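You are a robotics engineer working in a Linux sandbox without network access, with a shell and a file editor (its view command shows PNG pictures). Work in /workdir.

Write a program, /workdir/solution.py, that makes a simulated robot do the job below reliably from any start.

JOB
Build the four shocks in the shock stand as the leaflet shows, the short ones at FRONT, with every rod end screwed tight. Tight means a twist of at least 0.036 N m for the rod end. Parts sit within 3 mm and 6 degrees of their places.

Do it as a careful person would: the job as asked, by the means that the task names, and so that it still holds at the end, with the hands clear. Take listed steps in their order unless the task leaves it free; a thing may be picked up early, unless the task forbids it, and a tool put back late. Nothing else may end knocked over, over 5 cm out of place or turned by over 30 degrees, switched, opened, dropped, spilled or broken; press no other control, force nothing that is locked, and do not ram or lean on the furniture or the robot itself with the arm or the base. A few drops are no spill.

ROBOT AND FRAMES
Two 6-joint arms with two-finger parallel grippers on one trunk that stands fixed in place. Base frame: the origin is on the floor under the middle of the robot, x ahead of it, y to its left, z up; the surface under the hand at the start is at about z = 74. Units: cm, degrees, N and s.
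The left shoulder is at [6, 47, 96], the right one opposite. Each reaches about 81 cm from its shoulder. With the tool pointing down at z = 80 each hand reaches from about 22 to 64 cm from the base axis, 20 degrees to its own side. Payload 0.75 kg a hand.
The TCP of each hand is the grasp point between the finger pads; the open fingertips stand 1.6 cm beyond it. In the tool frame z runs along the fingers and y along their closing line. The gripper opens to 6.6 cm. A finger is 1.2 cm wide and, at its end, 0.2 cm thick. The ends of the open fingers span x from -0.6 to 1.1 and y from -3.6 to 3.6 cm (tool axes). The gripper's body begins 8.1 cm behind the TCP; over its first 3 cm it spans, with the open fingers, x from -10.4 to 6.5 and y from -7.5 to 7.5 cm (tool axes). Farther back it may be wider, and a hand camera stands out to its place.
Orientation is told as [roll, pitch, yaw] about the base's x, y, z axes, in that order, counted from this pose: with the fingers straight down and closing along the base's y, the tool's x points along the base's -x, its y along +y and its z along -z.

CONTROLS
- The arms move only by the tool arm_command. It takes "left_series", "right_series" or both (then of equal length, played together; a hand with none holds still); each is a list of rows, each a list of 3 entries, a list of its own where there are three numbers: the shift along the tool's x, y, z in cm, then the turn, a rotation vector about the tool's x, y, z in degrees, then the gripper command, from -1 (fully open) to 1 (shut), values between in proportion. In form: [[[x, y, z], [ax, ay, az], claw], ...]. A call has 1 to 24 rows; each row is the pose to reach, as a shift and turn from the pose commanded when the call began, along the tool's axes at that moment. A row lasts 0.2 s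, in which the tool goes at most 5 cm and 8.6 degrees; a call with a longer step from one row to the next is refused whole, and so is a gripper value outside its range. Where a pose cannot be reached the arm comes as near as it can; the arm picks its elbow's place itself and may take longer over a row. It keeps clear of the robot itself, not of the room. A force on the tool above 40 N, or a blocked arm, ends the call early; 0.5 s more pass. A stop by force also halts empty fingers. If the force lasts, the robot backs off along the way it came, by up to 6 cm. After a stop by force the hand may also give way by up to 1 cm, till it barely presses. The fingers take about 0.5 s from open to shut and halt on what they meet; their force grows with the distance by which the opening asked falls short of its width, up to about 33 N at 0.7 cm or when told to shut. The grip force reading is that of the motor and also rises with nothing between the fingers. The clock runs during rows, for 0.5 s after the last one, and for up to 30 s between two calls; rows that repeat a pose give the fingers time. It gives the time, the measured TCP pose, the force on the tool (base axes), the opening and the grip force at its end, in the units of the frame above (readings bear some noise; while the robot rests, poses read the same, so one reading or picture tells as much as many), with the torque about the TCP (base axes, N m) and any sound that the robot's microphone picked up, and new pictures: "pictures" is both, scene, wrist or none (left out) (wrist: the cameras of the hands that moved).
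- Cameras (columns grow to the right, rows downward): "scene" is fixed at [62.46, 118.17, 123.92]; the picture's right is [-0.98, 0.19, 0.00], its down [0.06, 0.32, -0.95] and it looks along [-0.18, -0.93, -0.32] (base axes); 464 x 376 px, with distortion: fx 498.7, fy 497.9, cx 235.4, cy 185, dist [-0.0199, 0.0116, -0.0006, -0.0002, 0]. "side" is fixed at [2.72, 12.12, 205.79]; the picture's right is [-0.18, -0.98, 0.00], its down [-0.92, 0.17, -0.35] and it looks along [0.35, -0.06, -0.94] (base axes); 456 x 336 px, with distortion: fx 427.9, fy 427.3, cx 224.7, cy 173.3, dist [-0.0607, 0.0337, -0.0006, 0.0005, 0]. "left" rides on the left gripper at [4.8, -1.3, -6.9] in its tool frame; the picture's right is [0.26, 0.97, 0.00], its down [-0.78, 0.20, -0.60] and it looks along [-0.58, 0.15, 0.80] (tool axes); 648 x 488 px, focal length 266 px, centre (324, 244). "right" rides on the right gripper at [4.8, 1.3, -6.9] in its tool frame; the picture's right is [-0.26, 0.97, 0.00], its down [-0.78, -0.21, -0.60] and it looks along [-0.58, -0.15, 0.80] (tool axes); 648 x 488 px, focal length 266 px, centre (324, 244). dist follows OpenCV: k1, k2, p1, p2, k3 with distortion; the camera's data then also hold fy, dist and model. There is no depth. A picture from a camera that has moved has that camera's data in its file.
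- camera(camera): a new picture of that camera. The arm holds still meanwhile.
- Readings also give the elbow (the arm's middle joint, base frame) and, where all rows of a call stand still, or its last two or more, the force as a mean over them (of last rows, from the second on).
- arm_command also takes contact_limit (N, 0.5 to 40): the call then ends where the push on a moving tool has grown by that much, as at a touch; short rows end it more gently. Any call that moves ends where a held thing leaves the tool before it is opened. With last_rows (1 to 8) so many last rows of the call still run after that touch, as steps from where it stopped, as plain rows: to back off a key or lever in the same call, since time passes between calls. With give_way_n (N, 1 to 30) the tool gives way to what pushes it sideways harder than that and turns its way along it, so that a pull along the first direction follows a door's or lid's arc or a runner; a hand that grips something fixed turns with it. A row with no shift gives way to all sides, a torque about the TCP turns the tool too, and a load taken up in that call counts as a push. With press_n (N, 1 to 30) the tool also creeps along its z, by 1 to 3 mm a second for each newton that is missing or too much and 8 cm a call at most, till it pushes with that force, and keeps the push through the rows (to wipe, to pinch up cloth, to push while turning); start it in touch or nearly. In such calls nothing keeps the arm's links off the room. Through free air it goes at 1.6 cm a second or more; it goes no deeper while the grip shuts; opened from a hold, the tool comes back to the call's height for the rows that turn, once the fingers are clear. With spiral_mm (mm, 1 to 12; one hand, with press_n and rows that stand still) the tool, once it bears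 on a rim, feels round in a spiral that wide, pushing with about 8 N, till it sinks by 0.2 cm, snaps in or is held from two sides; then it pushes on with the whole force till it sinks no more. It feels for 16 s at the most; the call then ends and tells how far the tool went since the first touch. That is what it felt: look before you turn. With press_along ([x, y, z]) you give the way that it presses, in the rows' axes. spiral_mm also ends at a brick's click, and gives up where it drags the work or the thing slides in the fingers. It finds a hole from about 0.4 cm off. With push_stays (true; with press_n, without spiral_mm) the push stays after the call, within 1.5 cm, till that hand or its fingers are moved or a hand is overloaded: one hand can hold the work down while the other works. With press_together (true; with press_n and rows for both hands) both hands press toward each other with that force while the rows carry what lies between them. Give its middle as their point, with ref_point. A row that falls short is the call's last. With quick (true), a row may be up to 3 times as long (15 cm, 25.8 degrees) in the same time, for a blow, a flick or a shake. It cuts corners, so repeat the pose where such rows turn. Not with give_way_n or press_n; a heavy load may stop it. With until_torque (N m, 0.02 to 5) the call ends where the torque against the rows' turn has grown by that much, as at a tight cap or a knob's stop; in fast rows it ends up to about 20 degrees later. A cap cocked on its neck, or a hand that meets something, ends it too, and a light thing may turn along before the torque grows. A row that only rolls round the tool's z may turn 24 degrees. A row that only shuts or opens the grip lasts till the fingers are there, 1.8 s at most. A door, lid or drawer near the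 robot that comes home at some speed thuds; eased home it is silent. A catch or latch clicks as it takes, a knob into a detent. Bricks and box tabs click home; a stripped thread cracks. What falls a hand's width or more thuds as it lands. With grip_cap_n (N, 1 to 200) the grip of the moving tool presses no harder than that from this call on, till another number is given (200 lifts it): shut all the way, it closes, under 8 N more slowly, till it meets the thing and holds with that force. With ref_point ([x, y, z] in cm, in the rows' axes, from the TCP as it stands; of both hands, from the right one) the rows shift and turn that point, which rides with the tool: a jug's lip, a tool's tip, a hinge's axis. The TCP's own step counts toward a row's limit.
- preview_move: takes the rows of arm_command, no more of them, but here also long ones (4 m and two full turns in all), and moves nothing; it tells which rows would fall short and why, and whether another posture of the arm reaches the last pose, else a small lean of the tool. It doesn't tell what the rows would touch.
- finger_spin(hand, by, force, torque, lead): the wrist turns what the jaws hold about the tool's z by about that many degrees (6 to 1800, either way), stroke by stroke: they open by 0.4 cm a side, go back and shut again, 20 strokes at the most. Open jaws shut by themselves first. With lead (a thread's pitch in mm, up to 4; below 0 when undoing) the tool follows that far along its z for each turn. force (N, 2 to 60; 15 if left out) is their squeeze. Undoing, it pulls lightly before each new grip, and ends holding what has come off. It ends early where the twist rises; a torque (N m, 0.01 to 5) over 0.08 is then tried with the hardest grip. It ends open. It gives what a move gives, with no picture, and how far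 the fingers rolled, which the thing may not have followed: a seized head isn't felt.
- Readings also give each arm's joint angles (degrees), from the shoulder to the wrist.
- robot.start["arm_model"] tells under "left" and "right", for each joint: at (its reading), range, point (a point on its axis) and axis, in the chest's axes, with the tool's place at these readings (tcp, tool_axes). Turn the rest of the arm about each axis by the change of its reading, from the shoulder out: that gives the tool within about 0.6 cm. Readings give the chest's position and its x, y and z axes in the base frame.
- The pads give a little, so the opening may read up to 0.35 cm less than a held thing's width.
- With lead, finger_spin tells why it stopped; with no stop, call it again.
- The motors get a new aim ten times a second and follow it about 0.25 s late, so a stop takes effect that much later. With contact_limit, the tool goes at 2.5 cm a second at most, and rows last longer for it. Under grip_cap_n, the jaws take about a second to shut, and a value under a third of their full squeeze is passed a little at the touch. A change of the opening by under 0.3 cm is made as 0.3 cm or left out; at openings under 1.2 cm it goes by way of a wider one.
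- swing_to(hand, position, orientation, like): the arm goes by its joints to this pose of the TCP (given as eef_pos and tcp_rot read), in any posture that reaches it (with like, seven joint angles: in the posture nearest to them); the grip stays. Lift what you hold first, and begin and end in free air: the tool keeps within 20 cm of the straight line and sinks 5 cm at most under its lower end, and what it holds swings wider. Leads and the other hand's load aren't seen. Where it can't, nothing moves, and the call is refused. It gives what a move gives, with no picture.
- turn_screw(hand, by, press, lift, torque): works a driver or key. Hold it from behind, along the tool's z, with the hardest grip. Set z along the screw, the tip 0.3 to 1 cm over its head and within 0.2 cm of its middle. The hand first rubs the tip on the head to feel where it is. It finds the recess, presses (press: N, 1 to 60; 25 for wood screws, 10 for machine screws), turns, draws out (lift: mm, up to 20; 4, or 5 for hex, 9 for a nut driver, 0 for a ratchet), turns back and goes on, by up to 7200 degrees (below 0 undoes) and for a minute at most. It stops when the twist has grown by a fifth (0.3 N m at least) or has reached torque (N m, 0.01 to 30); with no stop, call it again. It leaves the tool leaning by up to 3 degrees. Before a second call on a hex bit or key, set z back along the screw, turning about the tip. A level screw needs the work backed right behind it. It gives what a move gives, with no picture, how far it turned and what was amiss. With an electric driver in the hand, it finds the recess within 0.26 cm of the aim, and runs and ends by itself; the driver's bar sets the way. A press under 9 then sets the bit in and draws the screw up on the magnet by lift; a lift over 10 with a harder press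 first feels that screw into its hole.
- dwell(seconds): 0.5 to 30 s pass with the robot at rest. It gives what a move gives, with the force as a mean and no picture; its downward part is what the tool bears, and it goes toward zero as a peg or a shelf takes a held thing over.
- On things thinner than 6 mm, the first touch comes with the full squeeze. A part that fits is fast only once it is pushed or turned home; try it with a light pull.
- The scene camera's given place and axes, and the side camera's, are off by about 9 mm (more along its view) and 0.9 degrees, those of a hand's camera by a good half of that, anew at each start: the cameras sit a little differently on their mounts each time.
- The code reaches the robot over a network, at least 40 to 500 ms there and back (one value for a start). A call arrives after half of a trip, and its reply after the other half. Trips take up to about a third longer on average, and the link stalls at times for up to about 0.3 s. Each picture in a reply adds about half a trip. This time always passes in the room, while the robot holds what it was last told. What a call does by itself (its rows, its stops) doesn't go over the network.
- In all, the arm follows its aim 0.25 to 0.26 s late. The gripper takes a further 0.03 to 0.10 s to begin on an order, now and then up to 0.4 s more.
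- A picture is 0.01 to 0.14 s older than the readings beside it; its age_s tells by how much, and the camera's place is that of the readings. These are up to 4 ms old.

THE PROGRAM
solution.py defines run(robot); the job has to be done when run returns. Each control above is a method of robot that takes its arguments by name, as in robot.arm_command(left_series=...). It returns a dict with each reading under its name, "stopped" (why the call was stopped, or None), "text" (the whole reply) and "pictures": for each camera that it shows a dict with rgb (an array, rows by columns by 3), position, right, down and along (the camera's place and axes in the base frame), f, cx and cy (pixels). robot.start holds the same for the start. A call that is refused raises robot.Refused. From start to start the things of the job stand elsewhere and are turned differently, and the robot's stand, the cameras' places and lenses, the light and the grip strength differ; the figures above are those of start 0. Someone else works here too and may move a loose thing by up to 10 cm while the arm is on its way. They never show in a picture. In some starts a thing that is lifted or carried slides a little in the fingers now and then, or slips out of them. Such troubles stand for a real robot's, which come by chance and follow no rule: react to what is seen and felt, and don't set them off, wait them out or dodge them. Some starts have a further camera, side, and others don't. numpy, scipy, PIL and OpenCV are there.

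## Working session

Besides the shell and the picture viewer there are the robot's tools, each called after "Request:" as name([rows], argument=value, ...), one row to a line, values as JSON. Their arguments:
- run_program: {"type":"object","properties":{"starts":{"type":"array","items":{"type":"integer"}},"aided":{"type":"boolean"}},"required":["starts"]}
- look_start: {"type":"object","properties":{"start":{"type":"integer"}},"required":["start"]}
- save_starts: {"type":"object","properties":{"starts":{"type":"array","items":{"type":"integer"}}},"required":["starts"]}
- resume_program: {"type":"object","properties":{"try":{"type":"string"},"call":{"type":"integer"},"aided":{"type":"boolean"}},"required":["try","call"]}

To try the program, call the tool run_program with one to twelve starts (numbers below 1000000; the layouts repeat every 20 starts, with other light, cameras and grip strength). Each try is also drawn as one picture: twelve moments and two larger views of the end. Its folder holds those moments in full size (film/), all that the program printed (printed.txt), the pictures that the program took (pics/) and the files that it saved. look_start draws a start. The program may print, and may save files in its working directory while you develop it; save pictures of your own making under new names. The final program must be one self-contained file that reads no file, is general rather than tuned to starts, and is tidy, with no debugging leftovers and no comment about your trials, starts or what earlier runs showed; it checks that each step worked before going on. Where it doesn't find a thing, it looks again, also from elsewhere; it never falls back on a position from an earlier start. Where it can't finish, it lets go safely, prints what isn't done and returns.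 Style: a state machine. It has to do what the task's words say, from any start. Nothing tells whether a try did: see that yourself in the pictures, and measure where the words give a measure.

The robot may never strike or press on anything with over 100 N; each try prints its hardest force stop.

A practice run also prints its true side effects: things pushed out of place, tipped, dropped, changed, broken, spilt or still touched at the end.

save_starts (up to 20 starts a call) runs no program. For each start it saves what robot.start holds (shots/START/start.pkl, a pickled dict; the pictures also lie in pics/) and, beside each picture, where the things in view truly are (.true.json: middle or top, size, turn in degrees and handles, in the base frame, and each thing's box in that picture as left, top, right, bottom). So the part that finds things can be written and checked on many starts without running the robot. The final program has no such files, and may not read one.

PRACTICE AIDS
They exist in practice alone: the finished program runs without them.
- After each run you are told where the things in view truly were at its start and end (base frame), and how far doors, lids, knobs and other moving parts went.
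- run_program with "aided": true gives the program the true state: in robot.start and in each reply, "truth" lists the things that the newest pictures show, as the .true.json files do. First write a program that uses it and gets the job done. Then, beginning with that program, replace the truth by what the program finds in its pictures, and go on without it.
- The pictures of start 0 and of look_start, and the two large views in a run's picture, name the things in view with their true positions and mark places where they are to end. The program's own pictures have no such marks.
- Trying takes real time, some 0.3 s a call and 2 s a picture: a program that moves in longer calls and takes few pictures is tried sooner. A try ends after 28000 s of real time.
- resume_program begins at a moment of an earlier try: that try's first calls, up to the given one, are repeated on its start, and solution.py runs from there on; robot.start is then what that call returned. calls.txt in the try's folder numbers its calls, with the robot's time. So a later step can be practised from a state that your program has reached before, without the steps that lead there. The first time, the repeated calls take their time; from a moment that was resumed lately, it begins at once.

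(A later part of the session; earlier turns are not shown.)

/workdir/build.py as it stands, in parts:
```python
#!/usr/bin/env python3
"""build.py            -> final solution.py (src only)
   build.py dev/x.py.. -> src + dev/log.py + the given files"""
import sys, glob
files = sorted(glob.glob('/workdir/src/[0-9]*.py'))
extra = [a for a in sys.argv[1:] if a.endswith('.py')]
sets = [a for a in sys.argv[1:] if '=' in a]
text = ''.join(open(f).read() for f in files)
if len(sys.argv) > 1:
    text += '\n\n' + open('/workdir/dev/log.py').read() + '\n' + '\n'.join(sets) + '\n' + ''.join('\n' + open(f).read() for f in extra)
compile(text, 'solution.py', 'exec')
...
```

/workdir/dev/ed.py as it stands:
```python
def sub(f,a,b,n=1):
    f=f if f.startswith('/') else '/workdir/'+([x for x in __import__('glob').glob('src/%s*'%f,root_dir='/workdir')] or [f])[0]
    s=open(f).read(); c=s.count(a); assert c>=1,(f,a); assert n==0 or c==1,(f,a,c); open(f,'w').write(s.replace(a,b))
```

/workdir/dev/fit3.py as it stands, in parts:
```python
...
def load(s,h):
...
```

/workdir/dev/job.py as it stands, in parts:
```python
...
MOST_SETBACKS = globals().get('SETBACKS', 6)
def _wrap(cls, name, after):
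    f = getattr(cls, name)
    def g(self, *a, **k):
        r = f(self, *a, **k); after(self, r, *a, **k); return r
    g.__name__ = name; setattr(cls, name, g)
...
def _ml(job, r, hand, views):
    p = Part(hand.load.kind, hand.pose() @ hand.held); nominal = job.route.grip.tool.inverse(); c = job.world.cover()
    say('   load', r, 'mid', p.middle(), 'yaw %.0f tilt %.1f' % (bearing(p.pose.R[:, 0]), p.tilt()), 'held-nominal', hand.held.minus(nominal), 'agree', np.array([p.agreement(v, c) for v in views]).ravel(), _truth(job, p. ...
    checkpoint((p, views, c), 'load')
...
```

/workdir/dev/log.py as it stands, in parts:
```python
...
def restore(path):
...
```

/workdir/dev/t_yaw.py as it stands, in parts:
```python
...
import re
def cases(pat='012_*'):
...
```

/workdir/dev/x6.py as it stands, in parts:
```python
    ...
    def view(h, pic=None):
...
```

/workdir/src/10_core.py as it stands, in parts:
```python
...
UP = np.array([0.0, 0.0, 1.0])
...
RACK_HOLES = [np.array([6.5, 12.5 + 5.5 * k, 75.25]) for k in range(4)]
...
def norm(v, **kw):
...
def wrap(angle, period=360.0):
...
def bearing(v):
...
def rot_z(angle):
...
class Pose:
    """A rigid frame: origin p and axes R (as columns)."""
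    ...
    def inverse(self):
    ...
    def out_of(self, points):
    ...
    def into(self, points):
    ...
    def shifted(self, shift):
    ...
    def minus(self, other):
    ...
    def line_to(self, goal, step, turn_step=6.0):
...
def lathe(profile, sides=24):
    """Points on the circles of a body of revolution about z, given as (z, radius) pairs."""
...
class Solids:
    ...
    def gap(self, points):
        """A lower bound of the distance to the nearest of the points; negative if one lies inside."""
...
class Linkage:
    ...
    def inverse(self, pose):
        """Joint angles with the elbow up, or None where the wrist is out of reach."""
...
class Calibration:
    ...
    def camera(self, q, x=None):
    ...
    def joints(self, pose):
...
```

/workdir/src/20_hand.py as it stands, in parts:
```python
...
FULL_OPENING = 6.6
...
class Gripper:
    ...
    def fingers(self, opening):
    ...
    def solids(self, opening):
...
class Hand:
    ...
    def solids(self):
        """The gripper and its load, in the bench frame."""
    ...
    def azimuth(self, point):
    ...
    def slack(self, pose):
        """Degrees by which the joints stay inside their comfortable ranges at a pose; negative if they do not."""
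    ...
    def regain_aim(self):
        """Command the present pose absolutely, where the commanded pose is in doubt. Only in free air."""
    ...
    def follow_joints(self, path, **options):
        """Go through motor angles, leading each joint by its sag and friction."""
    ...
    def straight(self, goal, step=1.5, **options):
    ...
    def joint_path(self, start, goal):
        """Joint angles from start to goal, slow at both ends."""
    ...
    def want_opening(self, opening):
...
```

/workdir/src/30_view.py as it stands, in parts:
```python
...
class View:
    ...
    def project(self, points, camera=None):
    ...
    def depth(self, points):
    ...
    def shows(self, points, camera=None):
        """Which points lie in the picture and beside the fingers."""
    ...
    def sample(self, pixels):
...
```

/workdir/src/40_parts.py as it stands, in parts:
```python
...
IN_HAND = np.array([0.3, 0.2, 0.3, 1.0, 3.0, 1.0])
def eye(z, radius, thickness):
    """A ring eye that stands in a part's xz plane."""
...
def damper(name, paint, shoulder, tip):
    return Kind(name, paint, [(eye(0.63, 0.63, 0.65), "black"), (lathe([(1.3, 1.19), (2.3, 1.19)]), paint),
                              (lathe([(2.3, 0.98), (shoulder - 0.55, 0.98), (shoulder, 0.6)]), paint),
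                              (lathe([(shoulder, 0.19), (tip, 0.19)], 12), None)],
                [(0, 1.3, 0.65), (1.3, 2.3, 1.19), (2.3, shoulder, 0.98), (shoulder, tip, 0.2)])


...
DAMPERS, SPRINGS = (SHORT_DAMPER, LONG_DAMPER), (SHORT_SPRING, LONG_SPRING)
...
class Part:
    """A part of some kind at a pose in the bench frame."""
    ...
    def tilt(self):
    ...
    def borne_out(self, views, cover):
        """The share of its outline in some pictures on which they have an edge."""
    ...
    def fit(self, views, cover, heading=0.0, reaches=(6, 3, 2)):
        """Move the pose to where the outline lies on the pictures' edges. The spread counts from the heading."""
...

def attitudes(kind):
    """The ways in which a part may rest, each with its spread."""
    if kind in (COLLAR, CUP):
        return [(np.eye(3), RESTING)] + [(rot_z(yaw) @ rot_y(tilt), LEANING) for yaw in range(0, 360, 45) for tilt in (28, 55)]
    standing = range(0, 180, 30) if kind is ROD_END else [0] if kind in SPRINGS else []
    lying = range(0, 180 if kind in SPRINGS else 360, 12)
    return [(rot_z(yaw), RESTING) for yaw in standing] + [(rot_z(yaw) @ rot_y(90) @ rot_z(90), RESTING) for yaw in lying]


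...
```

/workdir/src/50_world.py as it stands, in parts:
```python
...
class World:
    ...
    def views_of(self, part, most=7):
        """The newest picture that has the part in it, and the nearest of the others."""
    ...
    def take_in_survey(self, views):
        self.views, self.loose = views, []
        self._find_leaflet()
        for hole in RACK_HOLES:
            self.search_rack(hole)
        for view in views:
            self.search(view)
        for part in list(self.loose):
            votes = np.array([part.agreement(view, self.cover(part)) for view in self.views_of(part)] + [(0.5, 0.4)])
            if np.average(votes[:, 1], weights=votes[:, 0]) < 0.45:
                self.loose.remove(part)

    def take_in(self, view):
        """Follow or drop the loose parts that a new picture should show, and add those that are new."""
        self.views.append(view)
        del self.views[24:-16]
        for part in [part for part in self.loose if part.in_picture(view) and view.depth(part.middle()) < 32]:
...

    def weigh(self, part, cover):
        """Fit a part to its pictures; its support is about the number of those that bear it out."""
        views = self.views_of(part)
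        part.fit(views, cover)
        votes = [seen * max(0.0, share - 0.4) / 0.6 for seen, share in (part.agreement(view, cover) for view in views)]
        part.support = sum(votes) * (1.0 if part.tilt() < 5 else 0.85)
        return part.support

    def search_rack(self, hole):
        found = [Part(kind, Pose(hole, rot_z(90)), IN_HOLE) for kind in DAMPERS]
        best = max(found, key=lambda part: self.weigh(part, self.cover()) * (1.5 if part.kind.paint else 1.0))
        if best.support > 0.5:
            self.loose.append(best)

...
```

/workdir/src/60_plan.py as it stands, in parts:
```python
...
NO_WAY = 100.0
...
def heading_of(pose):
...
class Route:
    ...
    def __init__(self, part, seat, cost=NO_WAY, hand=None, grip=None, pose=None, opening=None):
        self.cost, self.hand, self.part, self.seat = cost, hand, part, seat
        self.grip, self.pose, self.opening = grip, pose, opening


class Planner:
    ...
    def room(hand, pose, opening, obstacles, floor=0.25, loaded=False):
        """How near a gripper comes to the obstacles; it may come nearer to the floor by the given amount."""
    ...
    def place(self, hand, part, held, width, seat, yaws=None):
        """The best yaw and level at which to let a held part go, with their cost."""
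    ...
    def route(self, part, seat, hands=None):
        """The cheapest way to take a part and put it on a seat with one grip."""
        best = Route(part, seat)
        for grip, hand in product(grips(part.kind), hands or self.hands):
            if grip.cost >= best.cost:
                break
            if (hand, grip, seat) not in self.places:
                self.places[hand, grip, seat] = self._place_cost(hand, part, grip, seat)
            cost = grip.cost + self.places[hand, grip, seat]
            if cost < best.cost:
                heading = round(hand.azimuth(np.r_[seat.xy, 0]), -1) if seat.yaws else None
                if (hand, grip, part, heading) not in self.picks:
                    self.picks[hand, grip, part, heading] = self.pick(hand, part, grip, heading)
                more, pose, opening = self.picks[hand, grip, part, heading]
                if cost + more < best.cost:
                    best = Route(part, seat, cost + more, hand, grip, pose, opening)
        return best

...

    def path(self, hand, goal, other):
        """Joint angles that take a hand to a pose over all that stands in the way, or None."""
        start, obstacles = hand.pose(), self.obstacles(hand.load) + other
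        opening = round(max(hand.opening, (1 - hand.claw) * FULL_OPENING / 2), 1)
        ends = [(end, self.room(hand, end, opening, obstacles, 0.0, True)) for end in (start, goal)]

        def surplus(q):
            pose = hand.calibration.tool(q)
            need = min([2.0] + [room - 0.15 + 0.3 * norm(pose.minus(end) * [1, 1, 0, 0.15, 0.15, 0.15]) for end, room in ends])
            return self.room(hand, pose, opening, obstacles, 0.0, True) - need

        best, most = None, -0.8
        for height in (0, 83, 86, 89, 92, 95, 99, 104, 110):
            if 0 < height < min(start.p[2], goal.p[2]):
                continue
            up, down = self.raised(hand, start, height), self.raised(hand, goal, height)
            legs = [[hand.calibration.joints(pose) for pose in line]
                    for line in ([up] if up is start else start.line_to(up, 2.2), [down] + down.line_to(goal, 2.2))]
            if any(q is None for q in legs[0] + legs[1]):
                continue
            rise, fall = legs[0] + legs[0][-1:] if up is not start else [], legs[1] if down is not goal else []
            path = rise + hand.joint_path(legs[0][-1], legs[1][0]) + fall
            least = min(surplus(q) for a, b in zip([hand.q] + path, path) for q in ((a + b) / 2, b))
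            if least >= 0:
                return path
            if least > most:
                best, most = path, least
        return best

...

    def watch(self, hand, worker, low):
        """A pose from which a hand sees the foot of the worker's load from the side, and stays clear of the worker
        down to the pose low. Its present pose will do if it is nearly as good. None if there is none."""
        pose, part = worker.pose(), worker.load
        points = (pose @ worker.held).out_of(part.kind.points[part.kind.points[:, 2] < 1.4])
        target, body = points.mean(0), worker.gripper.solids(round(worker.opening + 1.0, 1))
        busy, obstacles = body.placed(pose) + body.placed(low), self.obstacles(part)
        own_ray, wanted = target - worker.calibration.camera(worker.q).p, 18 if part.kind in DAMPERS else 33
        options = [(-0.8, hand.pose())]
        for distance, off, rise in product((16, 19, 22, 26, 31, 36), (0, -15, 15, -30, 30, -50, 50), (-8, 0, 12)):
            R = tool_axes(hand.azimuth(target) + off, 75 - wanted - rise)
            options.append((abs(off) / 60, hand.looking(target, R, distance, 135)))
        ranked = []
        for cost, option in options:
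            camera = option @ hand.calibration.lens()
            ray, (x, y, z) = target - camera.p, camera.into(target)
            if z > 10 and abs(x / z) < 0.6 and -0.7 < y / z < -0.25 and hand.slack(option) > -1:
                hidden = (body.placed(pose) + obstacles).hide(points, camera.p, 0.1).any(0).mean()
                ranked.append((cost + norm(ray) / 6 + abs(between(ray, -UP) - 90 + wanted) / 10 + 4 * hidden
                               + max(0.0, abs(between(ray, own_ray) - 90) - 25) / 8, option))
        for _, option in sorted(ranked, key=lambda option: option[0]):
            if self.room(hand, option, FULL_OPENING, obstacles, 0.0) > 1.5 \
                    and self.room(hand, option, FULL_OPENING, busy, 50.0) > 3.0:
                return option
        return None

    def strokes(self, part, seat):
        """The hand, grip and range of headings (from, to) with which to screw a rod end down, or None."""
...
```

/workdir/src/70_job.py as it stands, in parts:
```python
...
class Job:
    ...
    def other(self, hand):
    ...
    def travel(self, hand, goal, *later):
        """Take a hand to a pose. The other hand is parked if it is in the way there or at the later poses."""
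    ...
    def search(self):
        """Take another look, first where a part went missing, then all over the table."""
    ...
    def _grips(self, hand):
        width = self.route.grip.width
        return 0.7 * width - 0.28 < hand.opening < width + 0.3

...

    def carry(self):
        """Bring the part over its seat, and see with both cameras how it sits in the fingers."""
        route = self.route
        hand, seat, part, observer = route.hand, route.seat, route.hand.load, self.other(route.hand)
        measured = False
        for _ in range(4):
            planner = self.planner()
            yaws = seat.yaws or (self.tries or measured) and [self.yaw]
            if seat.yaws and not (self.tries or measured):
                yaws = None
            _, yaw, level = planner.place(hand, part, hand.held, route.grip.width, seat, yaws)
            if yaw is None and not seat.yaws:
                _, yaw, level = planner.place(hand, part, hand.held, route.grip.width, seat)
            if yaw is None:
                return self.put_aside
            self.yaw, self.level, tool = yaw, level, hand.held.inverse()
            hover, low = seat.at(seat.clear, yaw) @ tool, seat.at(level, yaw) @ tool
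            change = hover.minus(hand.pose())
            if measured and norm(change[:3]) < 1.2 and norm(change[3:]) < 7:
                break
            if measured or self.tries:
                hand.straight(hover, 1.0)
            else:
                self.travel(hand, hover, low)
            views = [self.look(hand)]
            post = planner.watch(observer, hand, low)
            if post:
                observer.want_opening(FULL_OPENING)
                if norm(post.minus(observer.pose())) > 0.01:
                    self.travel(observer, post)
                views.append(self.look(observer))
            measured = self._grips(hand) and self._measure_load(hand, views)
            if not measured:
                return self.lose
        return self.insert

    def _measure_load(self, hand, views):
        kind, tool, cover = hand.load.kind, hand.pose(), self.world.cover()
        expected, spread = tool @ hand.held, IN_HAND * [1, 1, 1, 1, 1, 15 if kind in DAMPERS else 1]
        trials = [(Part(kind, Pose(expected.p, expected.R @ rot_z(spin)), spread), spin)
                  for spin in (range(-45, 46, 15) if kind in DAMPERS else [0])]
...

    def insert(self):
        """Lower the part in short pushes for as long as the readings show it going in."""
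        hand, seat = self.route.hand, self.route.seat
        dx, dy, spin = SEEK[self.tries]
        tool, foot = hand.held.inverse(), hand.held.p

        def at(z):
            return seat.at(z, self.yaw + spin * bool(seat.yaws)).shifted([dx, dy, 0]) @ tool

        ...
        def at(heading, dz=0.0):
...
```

```bash
cd /workdir && cut -c1-215 runs/012_start0/log.txt | grep -n "" | sed -n '/\[228 /,/\[246 /p' | cut -d: -f2-; cut -c1-215 runs/012_start5/log.txt | sed -n '/\[76 /,/\[90 /p' | head -30
```

```text
[228 491]    look r True 63 0.61 [ 0.01  0.    0.   -0.01 -0.01 -0.02]
[228 491] CHECK long damper [ 0.06 -0.06  0.07] tilt 0.1 sup 0.83 tries 0 ['long damper [ 6.5 12.4 81.2] y8.0 t0']
[228 491] == choose
[228 491] ROUTE left long damper [ 6.55 12.44 81.27] -> [ 0.  -7.2] the long damper of shock 4 cost 2.9 lean 40 cpu 0.1
[228 491] == approach
[230 500]    move l 22 to [ 5.35 14.5  93.67] miss [-0.    0.01  0.13] dq [ 0.02 -0.2   0.16  0.12 -0.22 -0.05] F [-1.6, 0.8, -0.7] T [-0.08, -0.07, 0.04] op 1.98 0.0 
[231 500]    look l True 129 0.84 [ 0.   -0.    0.    0.   -0.    0.01]
[231 500]    examine True long damper [ 6.46 12.55 81.28] yaw -111 tilt 1.0 [0.52 0.67] ['long damper [ 6.5 12.4 81.2] y8.0 t0']
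[231 500] == pick
[232 503]    move l 6 to [ 6.31 12.72 87.9 ] miss [0.12 0.07 0.  ] dq [-0.09  0.11 -0.33 -0.77  0.28  0.51] F [-1.0, 1.5, -1.9] T [-0.02, -0.12, 0.04] op 1.98 0.1 
[233 504]    move l 1 to [ 6.32 12.71 87.9 ] miss [-0.06  0.05 -0.02] dq [ 0.   -0.04 -0.03 -0.58  0.26  0.39] F [-3.2, 1.8, -1.0] T [0.03, -0.07, -0.08] op 1.98 0.1 
[233 504]    settled l [-0.06  0.06 -0.02] [ 0.33  0.42 -0.34]
[234 506]    move l 1 to [ 6.33 12.71 86.99] miss [ 0.04 -0.04 -0.07] dq [ 0.01  0.14 -0.07  0.22 -0.1  -0.17] F [0.5, -0.4, -0.6] T [0.05, 0.13, -0.04] op 1.98 0.0 
[234 506]    settled l [ 0.04 -0.03 -0.07] [ 0.28  0.61 -0.23]
[235 507]    opening l 0.0 -> 0.24 33.4 
[236 510] stopped: stopped in row 6 (left hand): the held thing left the tool; the commanded pose is now the measured one
[236 510] SETBACK the left arm stopped: stopped in row 6 (left hand): the held thing left the tool; the commanded pose is now the measured one
[236 510] == recover
[236 510] == carry
[239 518]    move r 23 to [ -5.88 -45.27 103.86] miss [-0.06 -0.1   0.18] dq [ 0.03  0.2  -0.57 -0.31  0.89  0.02] F [-0.7, -0.1, -0.3] T [0.07, -0.09, 0.02] op 6.6 0.1 
[241 525]    move l 25 to [-0.03 -7.16 90.96] miss [-0.28 -0.17  0.  ] dq [ 0.25 -0.05  0.07  0.14  0.   -0.22] F [-4.9, 5.6, -3.0] T [-0.13, -0.05, 0.02] op 0.0 26.0 
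[242 525]    look l True 37 1.00 [ 0.    0.    0.    0.01 -0.01 -0.01]
[243 531]    move r 21 to [ -1.35 -13.24  85.42] miss [-0.17 -0.19 -0.22] dq [-0.16 -0.01  0.06 -1.39 -0.06  1.31] F [-2.9, -1.6, 0.0] T [-0.1, 0.01, -0.06] op 6.6 0.2 
[244 531]    look r True 190 0.82 [ 0.01 -0.01 -0.    0.01  0.   -0.01]
[244 531]    load False mid [-0.29 -7.36 85.29] yaw -107 tilt 0.1 held-nominal [-0.05  0.05 -0.01 41.94 -0.3  50.89] agree [0.5  0.1  0.81 0.01] []
[244 531] == lose
[244 531] SETBACK a long damper slipped from the fingers
[245 533]    opening l 3.3 -> 3.3 0.1 
[245 533] == choose
[245 533] == search
[246 538]    move l 19 to [ -5.77  48.83 103.95] miss [-0.12 -0.1   0.13] dq [ 0.11 -0.38  0.18  0.1  -0.01  0.  ] F [-0.7, -0.5, 0.3] T [0.04, 0.0, 0.03] op 3.3 0.0 
[76 150]    move l 1 to [ 6.56 17.88 85.39] miss [-0.02  0.09 -0.21] dq [-0.01  0.21 -0.05 -0.2   0.17 -0.2 ] F [-1.7, 2.1, -2.2] T [-0.02, 0.01, -0.06] op 2.04 0.0 
[76 150]    settled l [-0.03  0.11 -0.21] [ 0.24  0.16 -0.3 ]
[77 151]    opening l 0.0 -> 0.24 33.2 
[78 153]    move l 4 to [ 6.5  17.96 88.19] miss [ 0.02 -0.04 -0.1 ] dq [-0.    0.14 -0.04  0.08 -0.1  -0.02] F [3.4, -2.4, -0.3] T [0.11, 0.08, 0.03] op 0.24 32.7 
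[78 153] == carry
[80 160]    move l 23 to [ 0.06  7.14 89.25] miss [-0.09 -0.15 -0.15] dq [ 0.18  0.25 -0.19 -0.11 -0.04  0.25] F [3.4, -4.1, -1.1] T [0.03, 0.08, 0.04] op 0.24 33.5 
[81 160]    look l True 195 0.73 [-0.    0.01 -0.   -0.    0.01  0.03]
[81 160] SETBACK the right hand has no free way
[81 160] == recover
[81 160] == carry
[82 162]    move l 2 to [ 0.06  7.14 89.25] miss [ 0.04 -0.02 -0.23] dq [ 0.03  0.21  0.03 -0.19 -0.24  0.04] F [6.3, -8.7, 0.6] T [0.08, 0.06, 0.03] op 0.24 33.3 
[83 162]    look l True 194 0.73 [-0.01 -0.   -0.   -0.02  0.02  0.02]
[83 162] SETBACK the right hand has no free way
[83 162] == recover
[83 162] == carry
[84 164]    move l 2 to [ 0.06  7.14 89.25] miss [-0.05  0.09 -0.12] dq [ 0.01  0.08  0.02 -0.1   0.25  0.05] F [-1.9, 1.6, -2.6] T [0.09, -0.01, 0.01] op 0.24 33.5 
[85 164]    look l True 204 0.77 [-0.    0.   -0.   -0.01  0.01  0.03]
[85 164] SETBACK the right hand has no free way
[85 164] == recover
[85 164] == carry
[86 166]    move l 2 to [ 0.06  7.14 89.25] miss [ 0.   -0.02 -0.07] dq [ 0.02 -0.03  0.21 -0.03 -0.3   0.06] F [6.4, -8.7, -0.7] T [0.04, -0.03, 0.02] op 0.24 33.0 
[87 166]    look l True 196 0.74 [-0.01 -0.01 -0.   -0.02  0.01  0.02]
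[87 166] SETBACK the right hand has no free way
[87 166] == recover
[87 166] == carry
[88 168]    move l 2 to [ 0.06  7.14 89.25] miss [-0.04  0.02 -0.11] dq [ 0.01  0.01  0.17  0.01 -0.09  0.04] F [3.8, -5.0, -0.9] T [0.09, 0.04, 0.04] op 0.24 33.1 
[89 168]    look l True 199 0.75 [-0.01 -0.   -0.01 -0.01  0.02  0.02]
[89 168] SETBACK the right hand has no free way
[89 168] == recover
[89 168] == carry
```

```bash
cd /workdir && python3 - <<'E'
exec(open('/workdir/dev/ed.py').read())
# A: eye template
sub('40','''def attitudes(kind):''','''def eye_misfits(part, view, spins):
    """For each spin of a damper about its axis, how little a picture looks like its black eye with the bright bush."""
    half = int(view.f / view.depth(part.pose.p)) + 2
    corner = np.rint(view.project(part.pose.out_of(0.63 * UP))).astype(int) - half
    level = view.sample(corner + np.stack(np.meshgrid(*[np.arange(2 * half)] * 2), -1)).max(2)

    def drawn(spin, *shapes):
        canvas, pose = np.full((8 * half, 8 * half), 255, np.uint8), part.pose @ Pose(0 * UP, rot_z(spin))
        for points, shade in shapes:
            pixels = (view.project(pose.out_of(points)) - corner + 0.375) * 32
            cv2.fillConvexPoly(canvas, cv2.convexHull(pixels.astype(np.int32)), shade, shift=3)
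        return cv2.GaussianBlur(cv2.resize(canvas, level.shape, interpolation=cv2.INTER_AREA) / 255, (0, 0), 0.6)

    near = drawn(0, (lathe([(-0.1, 0.6), (0.2, 0.8), (1.3, 0.8)]), 0)) < 0.5
    near &= drawn(0, (lathe([(1.25, 1.25), (2.3, 1.25)]), 0)) > 0.95
    if near.sum() < 20:
        return np.zeros(len(spins))
    bright, misfits = np.clip((level - np.percentile(level[near], 12)) / 45, 0, 1), []
    for spin in spins:
        face = [0, 0.3 * np.sign((part.pose.into(view.camera.p) @ rot_z(spin))[1]), 0]
        model = drawn(spin, (eye(0.63, 0.52, 0.57), 0), (eye(0.63, 0.33, 0.04) + face, 255), (eye(0.63, 0.2, 0.04) + face, 100))
        misfits.append(((np.minimum(1.5 * model, 1) - bright)[near] ** 2).mean())
    return np.array(misfits) / (min(misfits) + 0.05)


def attitudes(kind):''')
sub('40','(eye(0.63, 0.63, 0.65), "black")','(eye(0.63, 0.58, 0.6), "black")')
s=open('/workdir/src/70_job.py').read()
a=s.index('    def carry(self):'); b=s.index('    def insert(self):')
s=s[:a]+'''    def carry(self):
        """Bring the part over its seat, and see with both cameras how it sits in the fingers."""
        route = self.route
        hand, seat, observer = route.hand, route.seat, self.other(route.hand)
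        for look in range(4):
            planner, there = self.planner(), look + self.tries > 0
            choices = [seat.yaws] if seat.yaws and there else [[self.yaw], None] if there else [None]
            plans = [planner.place(hand, hand.load, hand.held, route.grip.width, seat, yaws) for yaws in choices]
            if plans[-1][0] >= NO_WAY:
                return self.put_aside
            _, self.yaw, self.level = next(plan for plan in plans if plan[0] < NO_WAY)
            hover, low = (seat.at(z, self.yaw) @ hand.held.inverse() for z in (seat.clear, self.level))
            change = hover.minus(hand.pose())
            if look and norm(change[:3]) < 1.2 and norm(change[3:]) < 7:
                break
            if there and norm(change[3:]) < 60:
                hand.straight(hover, 1.0)
            else:
                self.travel(hand, hover, low)
            views, path = [self.look(hand)], planner.watch(observer, hand, low)
            if path:
                observer.want_opening(FULL_OPENING)
                observer.regain_aim()
                observer.follow_joints(path)
            if path is not None:
                views.append(self.look(observer))
            if not (self._grips(hand) and self._measure_load(hand, views)):
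                return self.lose
        return self.insert

    def _measure_load(self, hand, views):
        tool, cover = hand.pose(), self.world.cover()
        part = Part(hand.load.kind, tool @ hand.held, IN_HAND)
        part.fit(views, cover, heading_of(tool))
        if part.kind in DAMPERS and len(views) > 1:
            spins = np.arange(0, 180, 3)
            part.pose = Pose(part.pose.p, part.pose.R @ rot_z(bearing(part.pose.R.T @ tool.R[:, 1]) - 90))
            self.route.misfits = self.route.misfits * 0.7 + eye_misfits(part, views[1], spins)
            part.pose = Pose(part.pose.p, part.pose.R @ rot_z(spins[self.route.misfits.argmin()]))
        hand.held = tool.inverse() @ part.pose
        return part.borne_out(views, cover) > 0.3

'''+s[b:]
open('/workdir/src/70_job.py','w').write(s)
sub('60','''        self.grip, self.pose, self.opening = grip, pose, opening
''','''        self.grip, self.pose, self.opening = grip, pose, opening
        self.misfits = 0.0
''')
sub('70','0.7 * width - 0.28 <','0.7 * width - 0.15 <')
# B: watch returns a path
sub('60','''        """A pose from which a hand sees the foot of the worker's load from the side, and stays clear of the worker
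        down to the pose low. Its present pose will do if it is nearly as good. None if there is none."""''','''        """A hand's path to where it sees the foot of the worker's load from the side, and stays clear of the worker
        down to the pose low. The path is empty if the present pose is nearly as good, and None if there is none."""''')
sub('60','''                    and self.room(hand, option, FULL_OPENING, busy, 50.0) > 3.0:
                return option
''','''                    and self.room(hand, option, FULL_OPENING, busy, 50.0) > 3.0:
                path = [] if option is options[0][1] else self.path(hand, option, worker.solids(), FULL_OPENING)
                if path is not None:
                    return path
''')
s=open('/workdir/src/60_plan.py').read()
a=s.index('    def path(self'); b=s.index('    def watch(self')
s=s[:a]+'''    def path(self, hand, goal, other, opening=0.0):
        """Joint angles that take a hand to a pose over all that stands in the way, or None."""
        start, obstacles = hand.pose(), self.obstacles(hand.load) + other
        opening = round(max(opening, hand.opening, (1 - hand.claw) * FULL_OPENING / 2), 1)
        ends = [(end, self.room(hand, end, opening, obstacles, 0.0, True)) for end in (start, goal)]

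        def surplus(q):
            pose = hand.calibration.tool(q)
            need = min([2.0] + [room - 0.15 + 0.3 * norm(pose.minus(end) * [1, 1, 0, 0.15, 0.15, 0.15]) for end, room in ends])
            return self.room(hand, pose, opening, obstacles, 0.0, True) - need

        best, most = None, -0.8
        for back, height in product((0, 6), (0, 83, 86, 89, 92, 95, 99, 104, 110)):
            if 0 < height < min(start.p[2], goal.p[2]):
                continue
            rise, fall = (self._way_up(hand, end, back * (not hand.load), height) for end in (start, goal))
            if any(q is None for q in rise + fall):
                continue
            path = rise[1:] + rise[1:][-1:] + hand.joint_path(rise[-1], fall[-1]) + (fall[::-1] if len(fall) > 1 else [])
            least = min(surplus(q) for a, b in zip([hand.q] + path, path) for q in ((a + b) / 2, b))
            if least >= 0:
                return path
            if least > most:
                best, most = path, least
        return best

    def _way_up(self, hand, pose, back, height):
        """Joint angles from a pose back along the fingers, then up to a height."""
        poses = [pose]
        if back and pose.p[2] < 95:
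            poses += pose.line_to(pose.shifted(-back * pose.R[:, 2]), 2.2)
        if poses[-1].p[2] < height - 0.5:
            poses += poses[-1].line_to(self.raised(hand, poses[-1], height), 2.2)
        return [hand.calibration.joints(pose) for pose in poses]

    @staticmethod
    def raised(hand, pose, height):
        """The pose lifted to a height, and drawn in toward the shoulder as far as reach demands."""
        inward = -rot_z(hand.azimuth(pose.p))[:, 0]
        lifted = [pose.shifted((height - pose.p[2]) * UP + k * inward) for k in range(12)]
        return next((up for up in lifted if hand.slack(up) > -3), pose)

'''+s[b:]
open('/workdir/src/60_plan.py','w').write(s)
sub('60','''                heading = round(hand.azimuth(np.r_[seat.xy, 0]), -1) if seat.yaws else None
''','''                twist = wrap(bearing(part.pose.R[:, 0]) - 90, 180)
                heading = round(hand.azimuth(np.r_[seat.xy, 0]) + twist, -1) if seat.yaws and part.tilt() < 15 else None
''')
# D: rack
sub('50','''                    self.loose.remove(part)
        self.search(view)
''','''                    self.loose.remove(part)
        self.search(view)
        for hole in RACK_HOLES:
            if self.cover().gap((hole + 4 * UP)[None]) > 0 and view.shows((hole + 4 * UP)[None])[0]:
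                self.search_rack(hole, [view])
''')
sub('50','''    def weigh(self, part, cover):''','''    def weigh(self, part, cover, views=None):''')
sub('50','''        views = self.views_of(part)
        part.fit''','''        views = views or self.views_of(part)
        part.fit''')
sub('50','''    def search_rack(self, hole):''','''    def search_rack(self, hole, views=None):''')
sub('50','''self.weigh(part, self.cover()) * (1.5 if part.kind.paint else 1.0))
        if best.support > 0.5:''','''self.weigh(part, self.cover(), views) * (1.5 if part.kind.paint else 1.0))
        if best.support > (0.25 if views else 0.5):''')
sub('dev/job.py',"def _wrap(","def print(*a, **k):\n    import builtins\n    builtins.print(*a, **k) if k or not str(a[0]).startswith('Not done') else builtins.print(str(a[0])[:90])\ndef _wrap(")
sub('dev/job.py',"'held-nominal', hand.held.minus(nominal),","'slid', hand.held.p - nominal.p,")
E
python3 - <<'E'
exec(open('/workdir/dev/t_yaw.py').read().split("if __name__")[0])
E=[]
for name,p,views,c,yaw in cases():
    q=Part(p.kind,Pose(p.pose.p,p.pose.R@rot_z(yaw-bearing(p.pose.R[:,0])))); sp=np.arange(-90,90,3); E.append(sp[eye_misfits(q,views[1],sp).argmin()])
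print(np.array(E),np.abs(E).mean())
job,o=restore(sorted(glob.glob('/workdir/runs/012_start5/ck/008*carry_*'))[-1]); h=job.route.hand; P=job.planner()
low=job.route.seat.at(job.level,job.yaw)@h.held.inverse(); t0=time.time(); p=P.watch(job.other(h),h,low); print(p and len(p),time.time()-t0, job.other(h).calibration.tool(p[-1]).p)
E
python3 build.py dev/job.py SETBACKS=8
```

```text
[-3  0 -3 -6  3 -3  3  6  9  3 -6  0 -3 -3 -3  0 -3 -3 -3  0 -3  0  6  6  0  0 -3  3  3  6  0  3  3  0 -3  0  3  0 -3  0 -3] 2.707317073170732
52 0.3305833339691162 [-9.9   3.63 85.42]
2004 lines
```

Request:
run_program(starts=[0,2,10,5], aided=true)

```text
start 0: the program ran to its end; ended at 1211 s after 620 calls; force stops 2, the hardest at 41 N; side effects: shock end3 is still touched; picture: runs/013_start0/film.png
truly, at the start (base frame, cm): short damper middle [51.5, 16.2, 80.4], turned -90.0 degrees; spring collar middle [35.0, 35.7, 74.4], turned -95.0 degrees; short spring middle [57.3, -14.5, 77.0], turned 55.0 degrees; spring cup middle [33.5, 6.9, 75.3], turned -90.0 degrees; short damper middle [51.5, 27.2, 80.4], turned -65.0 degrees; spring collar middle [33.5, 20.4, 75.3], turned -90.0 degrees; short spring middle [37.5, -22.5, 77.9], turned 45.0 degrees; spring cup middle [30.0, 1.3, 75.3], turned 36.0 degrees; long damper middle [51.5, 10.7, 81.2], turned -110.0 degrees; spring collar middle [33.5, 14.6, 75.3], turned -90.0 degrees; long spring middle [38.8, -27.4, 78.7], turned 71.0 degrees; spring cup middle [39.6, -16.2, 75.3], turned 1.0 degrees; long damper middle [51.5, 21.7, 81.2], turned -80.0 degrees; spring collar middle [42.5, 39.4, 74.4], turned -126.0 degrees; long spring middle [46.7, -30.3, 78.7], turned -114.0 degrees; spring cup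 middle [42.7, -20.5, 75.3], turned -87.0 degrees
truly, at the end (base frame, cm): short damper middle [45.0, 5.4, 81.2], turned -91.0 degrees; spring collar middle [30.9, -13.8, 76.3], turned 142.0 degrees; short spring middle [45.0, 5.4, 82.1], turned 68.0 degrees; spring cup middle [45.0, 0.6, 85.1], turned -81.0 degrees; short damper middle [45.0, 0.6, 81.2], turned -89.0 degrees; spring collar middle [45.0, 5.4, 78.7], turned -90.0 degrees; short spring middle [44.9, 0.6, 82.1], turned 94.0 degrees; spring cup middle [45.0, 5.4, 85.1], turned 49.0 degrees; long damper middle [32.7, -11.3, 76.2], turned -36.0 degrees; spring collar middle [35.1, -47.8, 93.1], turned -118.0 degrees; long spring middle [37.0, -47.5, 96.9], turned 51.0 degrees; spring cup middle [35.7, -7.3, 76.2], turned -36.0 degrees; long damper middle [36.5, -47.6, 96.1], turned -129.0 degrees; spring collar middle [45.0, 0.5, 78.7], turned -150.0 degrees; long spring middle [33.4, -10.3, 76.2], turned -37.0 degrees; spring cup middle [38.6, -47.4, 100.3], turned -112.0 degrees
Setback: a collar is not where it was
Setback: a rod end will not go in
Setback: the right arm stopped: stopped in row 18 (right hand): the force on the tool passed its limit at 41 N (the readings are from after the stop); the commanded pose is now the measured one
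Setback: a rod end slipped from the fingers
Setback: a rod end is not where it was
Setback: a rod end is not where it was
Setback: a rod end will not go in
Setback: the right arm stopped: stopped in row 19 (right hand): the force on the tool passed its limit at 41 N (the readings are from after the stop); the commanded pose is now the measured one
Not done: the rod end of shock 1 is not in place; the rod end of shock 2 is not in place;

start 2: the program ran to its end; ended at 912 s after 497 calls; force stops 0; side effects: none; picture: runs/013_start2/film.png
truly, at the start (base frame, cm): short damper middle [56.5, -3.8, 80.4], turned -90.0 degrees; spring collar middle [38.5, 6.2, 75.3], turned -90.0 degrees; short spring middle [63.4, -17.9, 77.0], turned 170.0 degrees; spring cup middle [33.3, -23.3, 74.9], turned 78.0 degrees; short damper middle [56.5, 7.2, 80.4], turned -65.0 degrees; spring collar middle [33.7, -0.2, 75.2], turned 180.0 degrees; short spring middle [34.3, -34.1, 77.9], turned -13.0 degrees; spring cup middle [39.8, -28.0, 75.3], turned 66.0 degrees; long damper middle [56.5, -9.3, 81.2], turned -110.0 degrees; spring collar middle [38.5, -5.4, 75.3], turned -90.0 degrees; long spring middle [51.4, -53.2, 78.7], turned 178.0 degrees; spring cup middle [37.8, -11.7, 75.3], turned -128.0 degrees; long damper middle [56.5, 1.7, 81.2], turned -80.0 degrees; spring collar middle [46.0, 6.2, 75.3], turned -90.0 degrees; long spring middle [57.8, -53.2, 78.7], turned 88.0 degrees; spring cup middle [43.1, -39.8, 75.3], turned -41.0 degrees
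truly, at the end (base frame, cm): short damper middle [50.0, -19.4, 81.2], turned -90.0 degrees; spring collar middle [50.0, -29.0, 78.7], turned -114.0 degrees; short spring middle [49.9, -19.4, 82.1], turned -156.0 degrees; spring cup middle [33.3, -23.3, 74.9], turned 78.0 degrees; short damper middle [50.0, -14.6, 81.2], turned -86.0 degrees; spring collar middle [50.0, -14.6, 78.7], turned -101.0 degrees; short spring middle [50.1, -14.5, 82.1], turned -26.0 degrees; spring cup middle [50.0, -29.0, 86.7], turned 40.0 degrees; long damper middle [50.0, -29.0, 82.0], turned -93.0 degrees; spring collar middle [50.0, -19.5, 78.7], turned -42.0 degrees; long spring middle [50.0, -24.2, 82.9], turned -108.0 degrees; spring cup middle [50.0, -24.2, 86.7], turned -145.0 degrees; long damper middle [50.0, -24.2, 82.0], turned -94.0 degrees; spring collar middle [50.0, -24.3, 78.7], turned -60.0 degrees; long spring middle [50.0, -29.0, 82.9], turned 113.0 degrees; spring cup middle [50.0, -14.6, 85.1], turned -33.0 degrees
Setback: the fingers missed a collar
Setback: a collar is not where it was
Setback: the fingers missed a cup
Setback: the fingers missed a cup
Setback: the fingers missed a cup
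Setback: the fingers missed a cup
Setback: the fingers missed a cup
Setback: the fingers missed a cup
Setback: a cup is not where it was
Not done: the cup of shock 2 is not in place; the rod end of shock 1 is not in place; the

start 10: the program ran to its end; ended at 795 s after 380 calls; force stops 0; side effects: none; picture: runs/013_start10/film.png
truly, at the start (base frame, cm): short damper middle [56.5, 16.2, 80.4], turned -90.0 degrees; spring collar middle [38.5, 26.2, 75.3], turned -90.0 degrees; short spring middle [62.1, -4.8, 77.0], turned -52.0 degrees; spring cup middle [45.9, -17.9, 75.3], turned 70.0 degrees; short damper middle [56.5, 27.2, 80.4], turned -65.0 degrees; spring collar middle [45.1, 37.6, 74.4], turned -86.0 degrees; short spring middle [46.6, -23.3, 77.9], turned 6.0 degrees; spring cup middle [37.6, 3.9, 75.3], turned -59.0 degrees; long damper middle [56.5, 10.7, 81.2], turned -110.0 degrees; spring collar middle [38.5, 14.6, 75.3], turned -90.0 degrees; long spring middle [48.9, -37.7, 75.2], turned 4.0 degrees; spring cup middle [38.5, -4.7, 75.3], turned -90.0 degrees; long damper middle [56.5, 21.7, 81.2], turned -80.0 degrees; spring collar middle [29.9, 30.0, 74.4], turned -25.0 degrees; long spring middle [55.1, -41.2, 77.8], turned 160.0 degrees; spring cup middle [38.5, -10.5, 75.3], turned -90.0 degrees
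truly, at the end (base frame, cm): short damper middle [50.0, 5.4, 81.2], turned -89.0 degrees; spring collar middle [49.9, 0.5, 78.7], turned 179.0 degrees; short spring middle [62.1, -4.8, 77.0], turned -52.0 degrees; spring cup middle [45.9, -17.9, 75.3], turned 70.0 degrees; short damper middle [50.0, 0.5, 81.2], turned -91.0 degrees; spring collar middle [50.1, 5.4, 78.7], turned -115.0 degrees; short spring middle [46.6, -23.3, 77.9], turned 6.0 degrees; spring cup middle [37.6, 3.9, 75.3], turned -59.0 degrees; long damper middle [50.0, -8.9, 82.0], turned -90.0 degrees; spring collar middle [50.0, -8.9, 78.7], turned -79.0 degrees; long spring middle [48.9, -37.7, 75.2], turned 4.0 degrees; spring cup middle [38.5, -4.7, 75.3], turned -90.0 degrees; long damper middle [50.0, -4.2, 82.0], turned -85.0 degrees; spring collar middle [50.0, -4.2, 78.7], turned -119.0 degrees; long spring middle [55.1, -41.2, 77.8], turned 160.0 degrees; spring cup middle [38.5, -10.5, 75.3], turned -90.0 degrees
Setback: a collar did not stay in its place
Not done: the collar of shock 4 is not in place; the short spring of shock 1 is not in pla

start 5: the program ran to its end; ended at 855 s after 466 calls; force stops 0; side effects: none; picture: runs/013_start5/film.png
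truly, at the start (base frame, cm): short damper middle [51.5, 11.2, 80.4], turned -90.0 degrees; spring collar middle [33.5, 21.2, 75.3], turned -90.0 degrees; short spring middle [54.7, -26.8, 77.9], turned -89.0 degrees; spring cup middle [30.8, 1.5, 75.3], turned 72.0 degrees; short damper middle [51.5, 22.2, 80.4], turned -65.0 degrees; spring collar middle [33.5, 15.4, 75.3], turned -90.0 degrees; short spring middle [35.5, -15.9, 77.9], turned -46.0 degrees; spring cup middle [29.7, -27.6, 75.3], turned -139.0 degrees; long damper middle [51.5, 5.7, 81.2], turned -110.0 degrees; spring collar middle [33.5, 9.6, 75.3], turned -90.0 degrees; long spring middle [42.5, -41.8, 77.8], turned -27.0 degrees; spring cup middle [37.5, -21.0, 75.3], turned 122.0 degrees; long damper middle [51.5, 16.7, 81.2], turned -80.0 degrees; spring collar middle [41.0, 21.2, 75.3], turned -90.0 degrees; long spring middle [51.5, -45.8, 77.8], turned 35.0 degrees; spring cup middle [38.9, -25.9, 75.3], turned -54.0 degrees
truly, at the end (base frame, cm): short damper middle [45.0, 0.3, 81.2], turned -90.0 degrees; spring collar middle [45.0, -4.4, 78.7], turned -101.0 degrees; short spring middle [45.0, 0.3, 82.1], turned -54.0 degrees; spring cup middle [37.9, 6.0, 75.3], turned 79.0 degrees; short damper middle [45.0, -4.4, 81.2], turned -87.0 degrees; spring collar middle [45.0, -14.0, 78.7], turned -78.0 degrees; short spring middle [45.0, -4.4, 82.1], turned -28.0 degrees; spring cup middle [30.5, -26.0, 75.3], turned -121.0 degrees; long damper middle [45.0, -14.1, 82.0], turned -93.0 degrees; spring collar middle [45.0, -9.2, 78.7], turned -60.0 degrees; long spring middle [44.9, -14.1, 82.9], turned -4.0 degrees; spring cup middle [45.0, -4.4, 85.1], turned 167.0 degrees;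 long damper middle [45.0, -9.2, 82.0], turned -84.0 degrees; spring collar middle [44.9, 0.4, 78.7], turned -124.0 degrees; long spring middle [45.1, -9.2, 82.9], turned 103.0 degrees; spring cup middle [45.0, -9.2, 86.7], turned -29.0 degrees
Setback: a collar is not where it was
Setback: a collar is not where it was
Setback: the fingers missed a cup
Setback: the fingers missed a cup
Setback: the fingers missed a cup
Setback: a cup is not where it was
Setback: the fingers missed a cup
Setback: the fingers missed a cup
Setback: the fingers missed a cup
Not done: the cup of shock 1 is not in place; the cup of shock 4 is not in place; the rod
```

```bash
cd /workdir && ls && ls src dev runs | head -150 && wc -l src/*
```

```text
build.py
dev
old
pics
runs
shots
solution.py
src
start0
v
dev:
D.pkl
D2.pkl
base.py
col1.py
e1.py
e2.py
e3.py
ed.py
fit0.py
fit1.py
fit2.py
fit3.py
fr.py
fr2.py
g1.py
g2.py
g3.py
g4.py
g5.py
grip.pkl
job.py
kin.py
kin0.py
lay.py
log.py
m1.py
m2.py
mont.py
off.py
plot.py
rd.py
t_core.py
t_find.py
t_plan.py
t_yaw.py
t_yaw2.py
t_yaw3.py
util.py
x1.py
x2.py
x3.py
x4.py
x5.py
x6.py
xlib.py

runs:
002_start0
003_start0
003_start4
004_start0
004_start10
004_start12
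004_start5
005_start0
005_start10
005_start3
006_start3
007_start3
008_start3
009_start3
010_start21
010_start22
010_start23
010_start24
010_start26
010_start29
010_start30
010_start34
010_start35
010_start37
010_start38
010_start39
011_start0
011_start2
012_start0
012_start10
012_start2
012_start5
013_start0
013_start10
013_start2
013_start5

src:
10_core.py
20_hand.py
30_view.py
40_parts.py
50_world.py
60_plan.py
70_job.py
  349 src/10_core.py
  201 src/20_hand.py
  190 src/30_view.py
  243 src/40_parts.py
  140 src/50_world.py
  337 src/60_plan.py
  408 src/70_job.py
 1868 total
```

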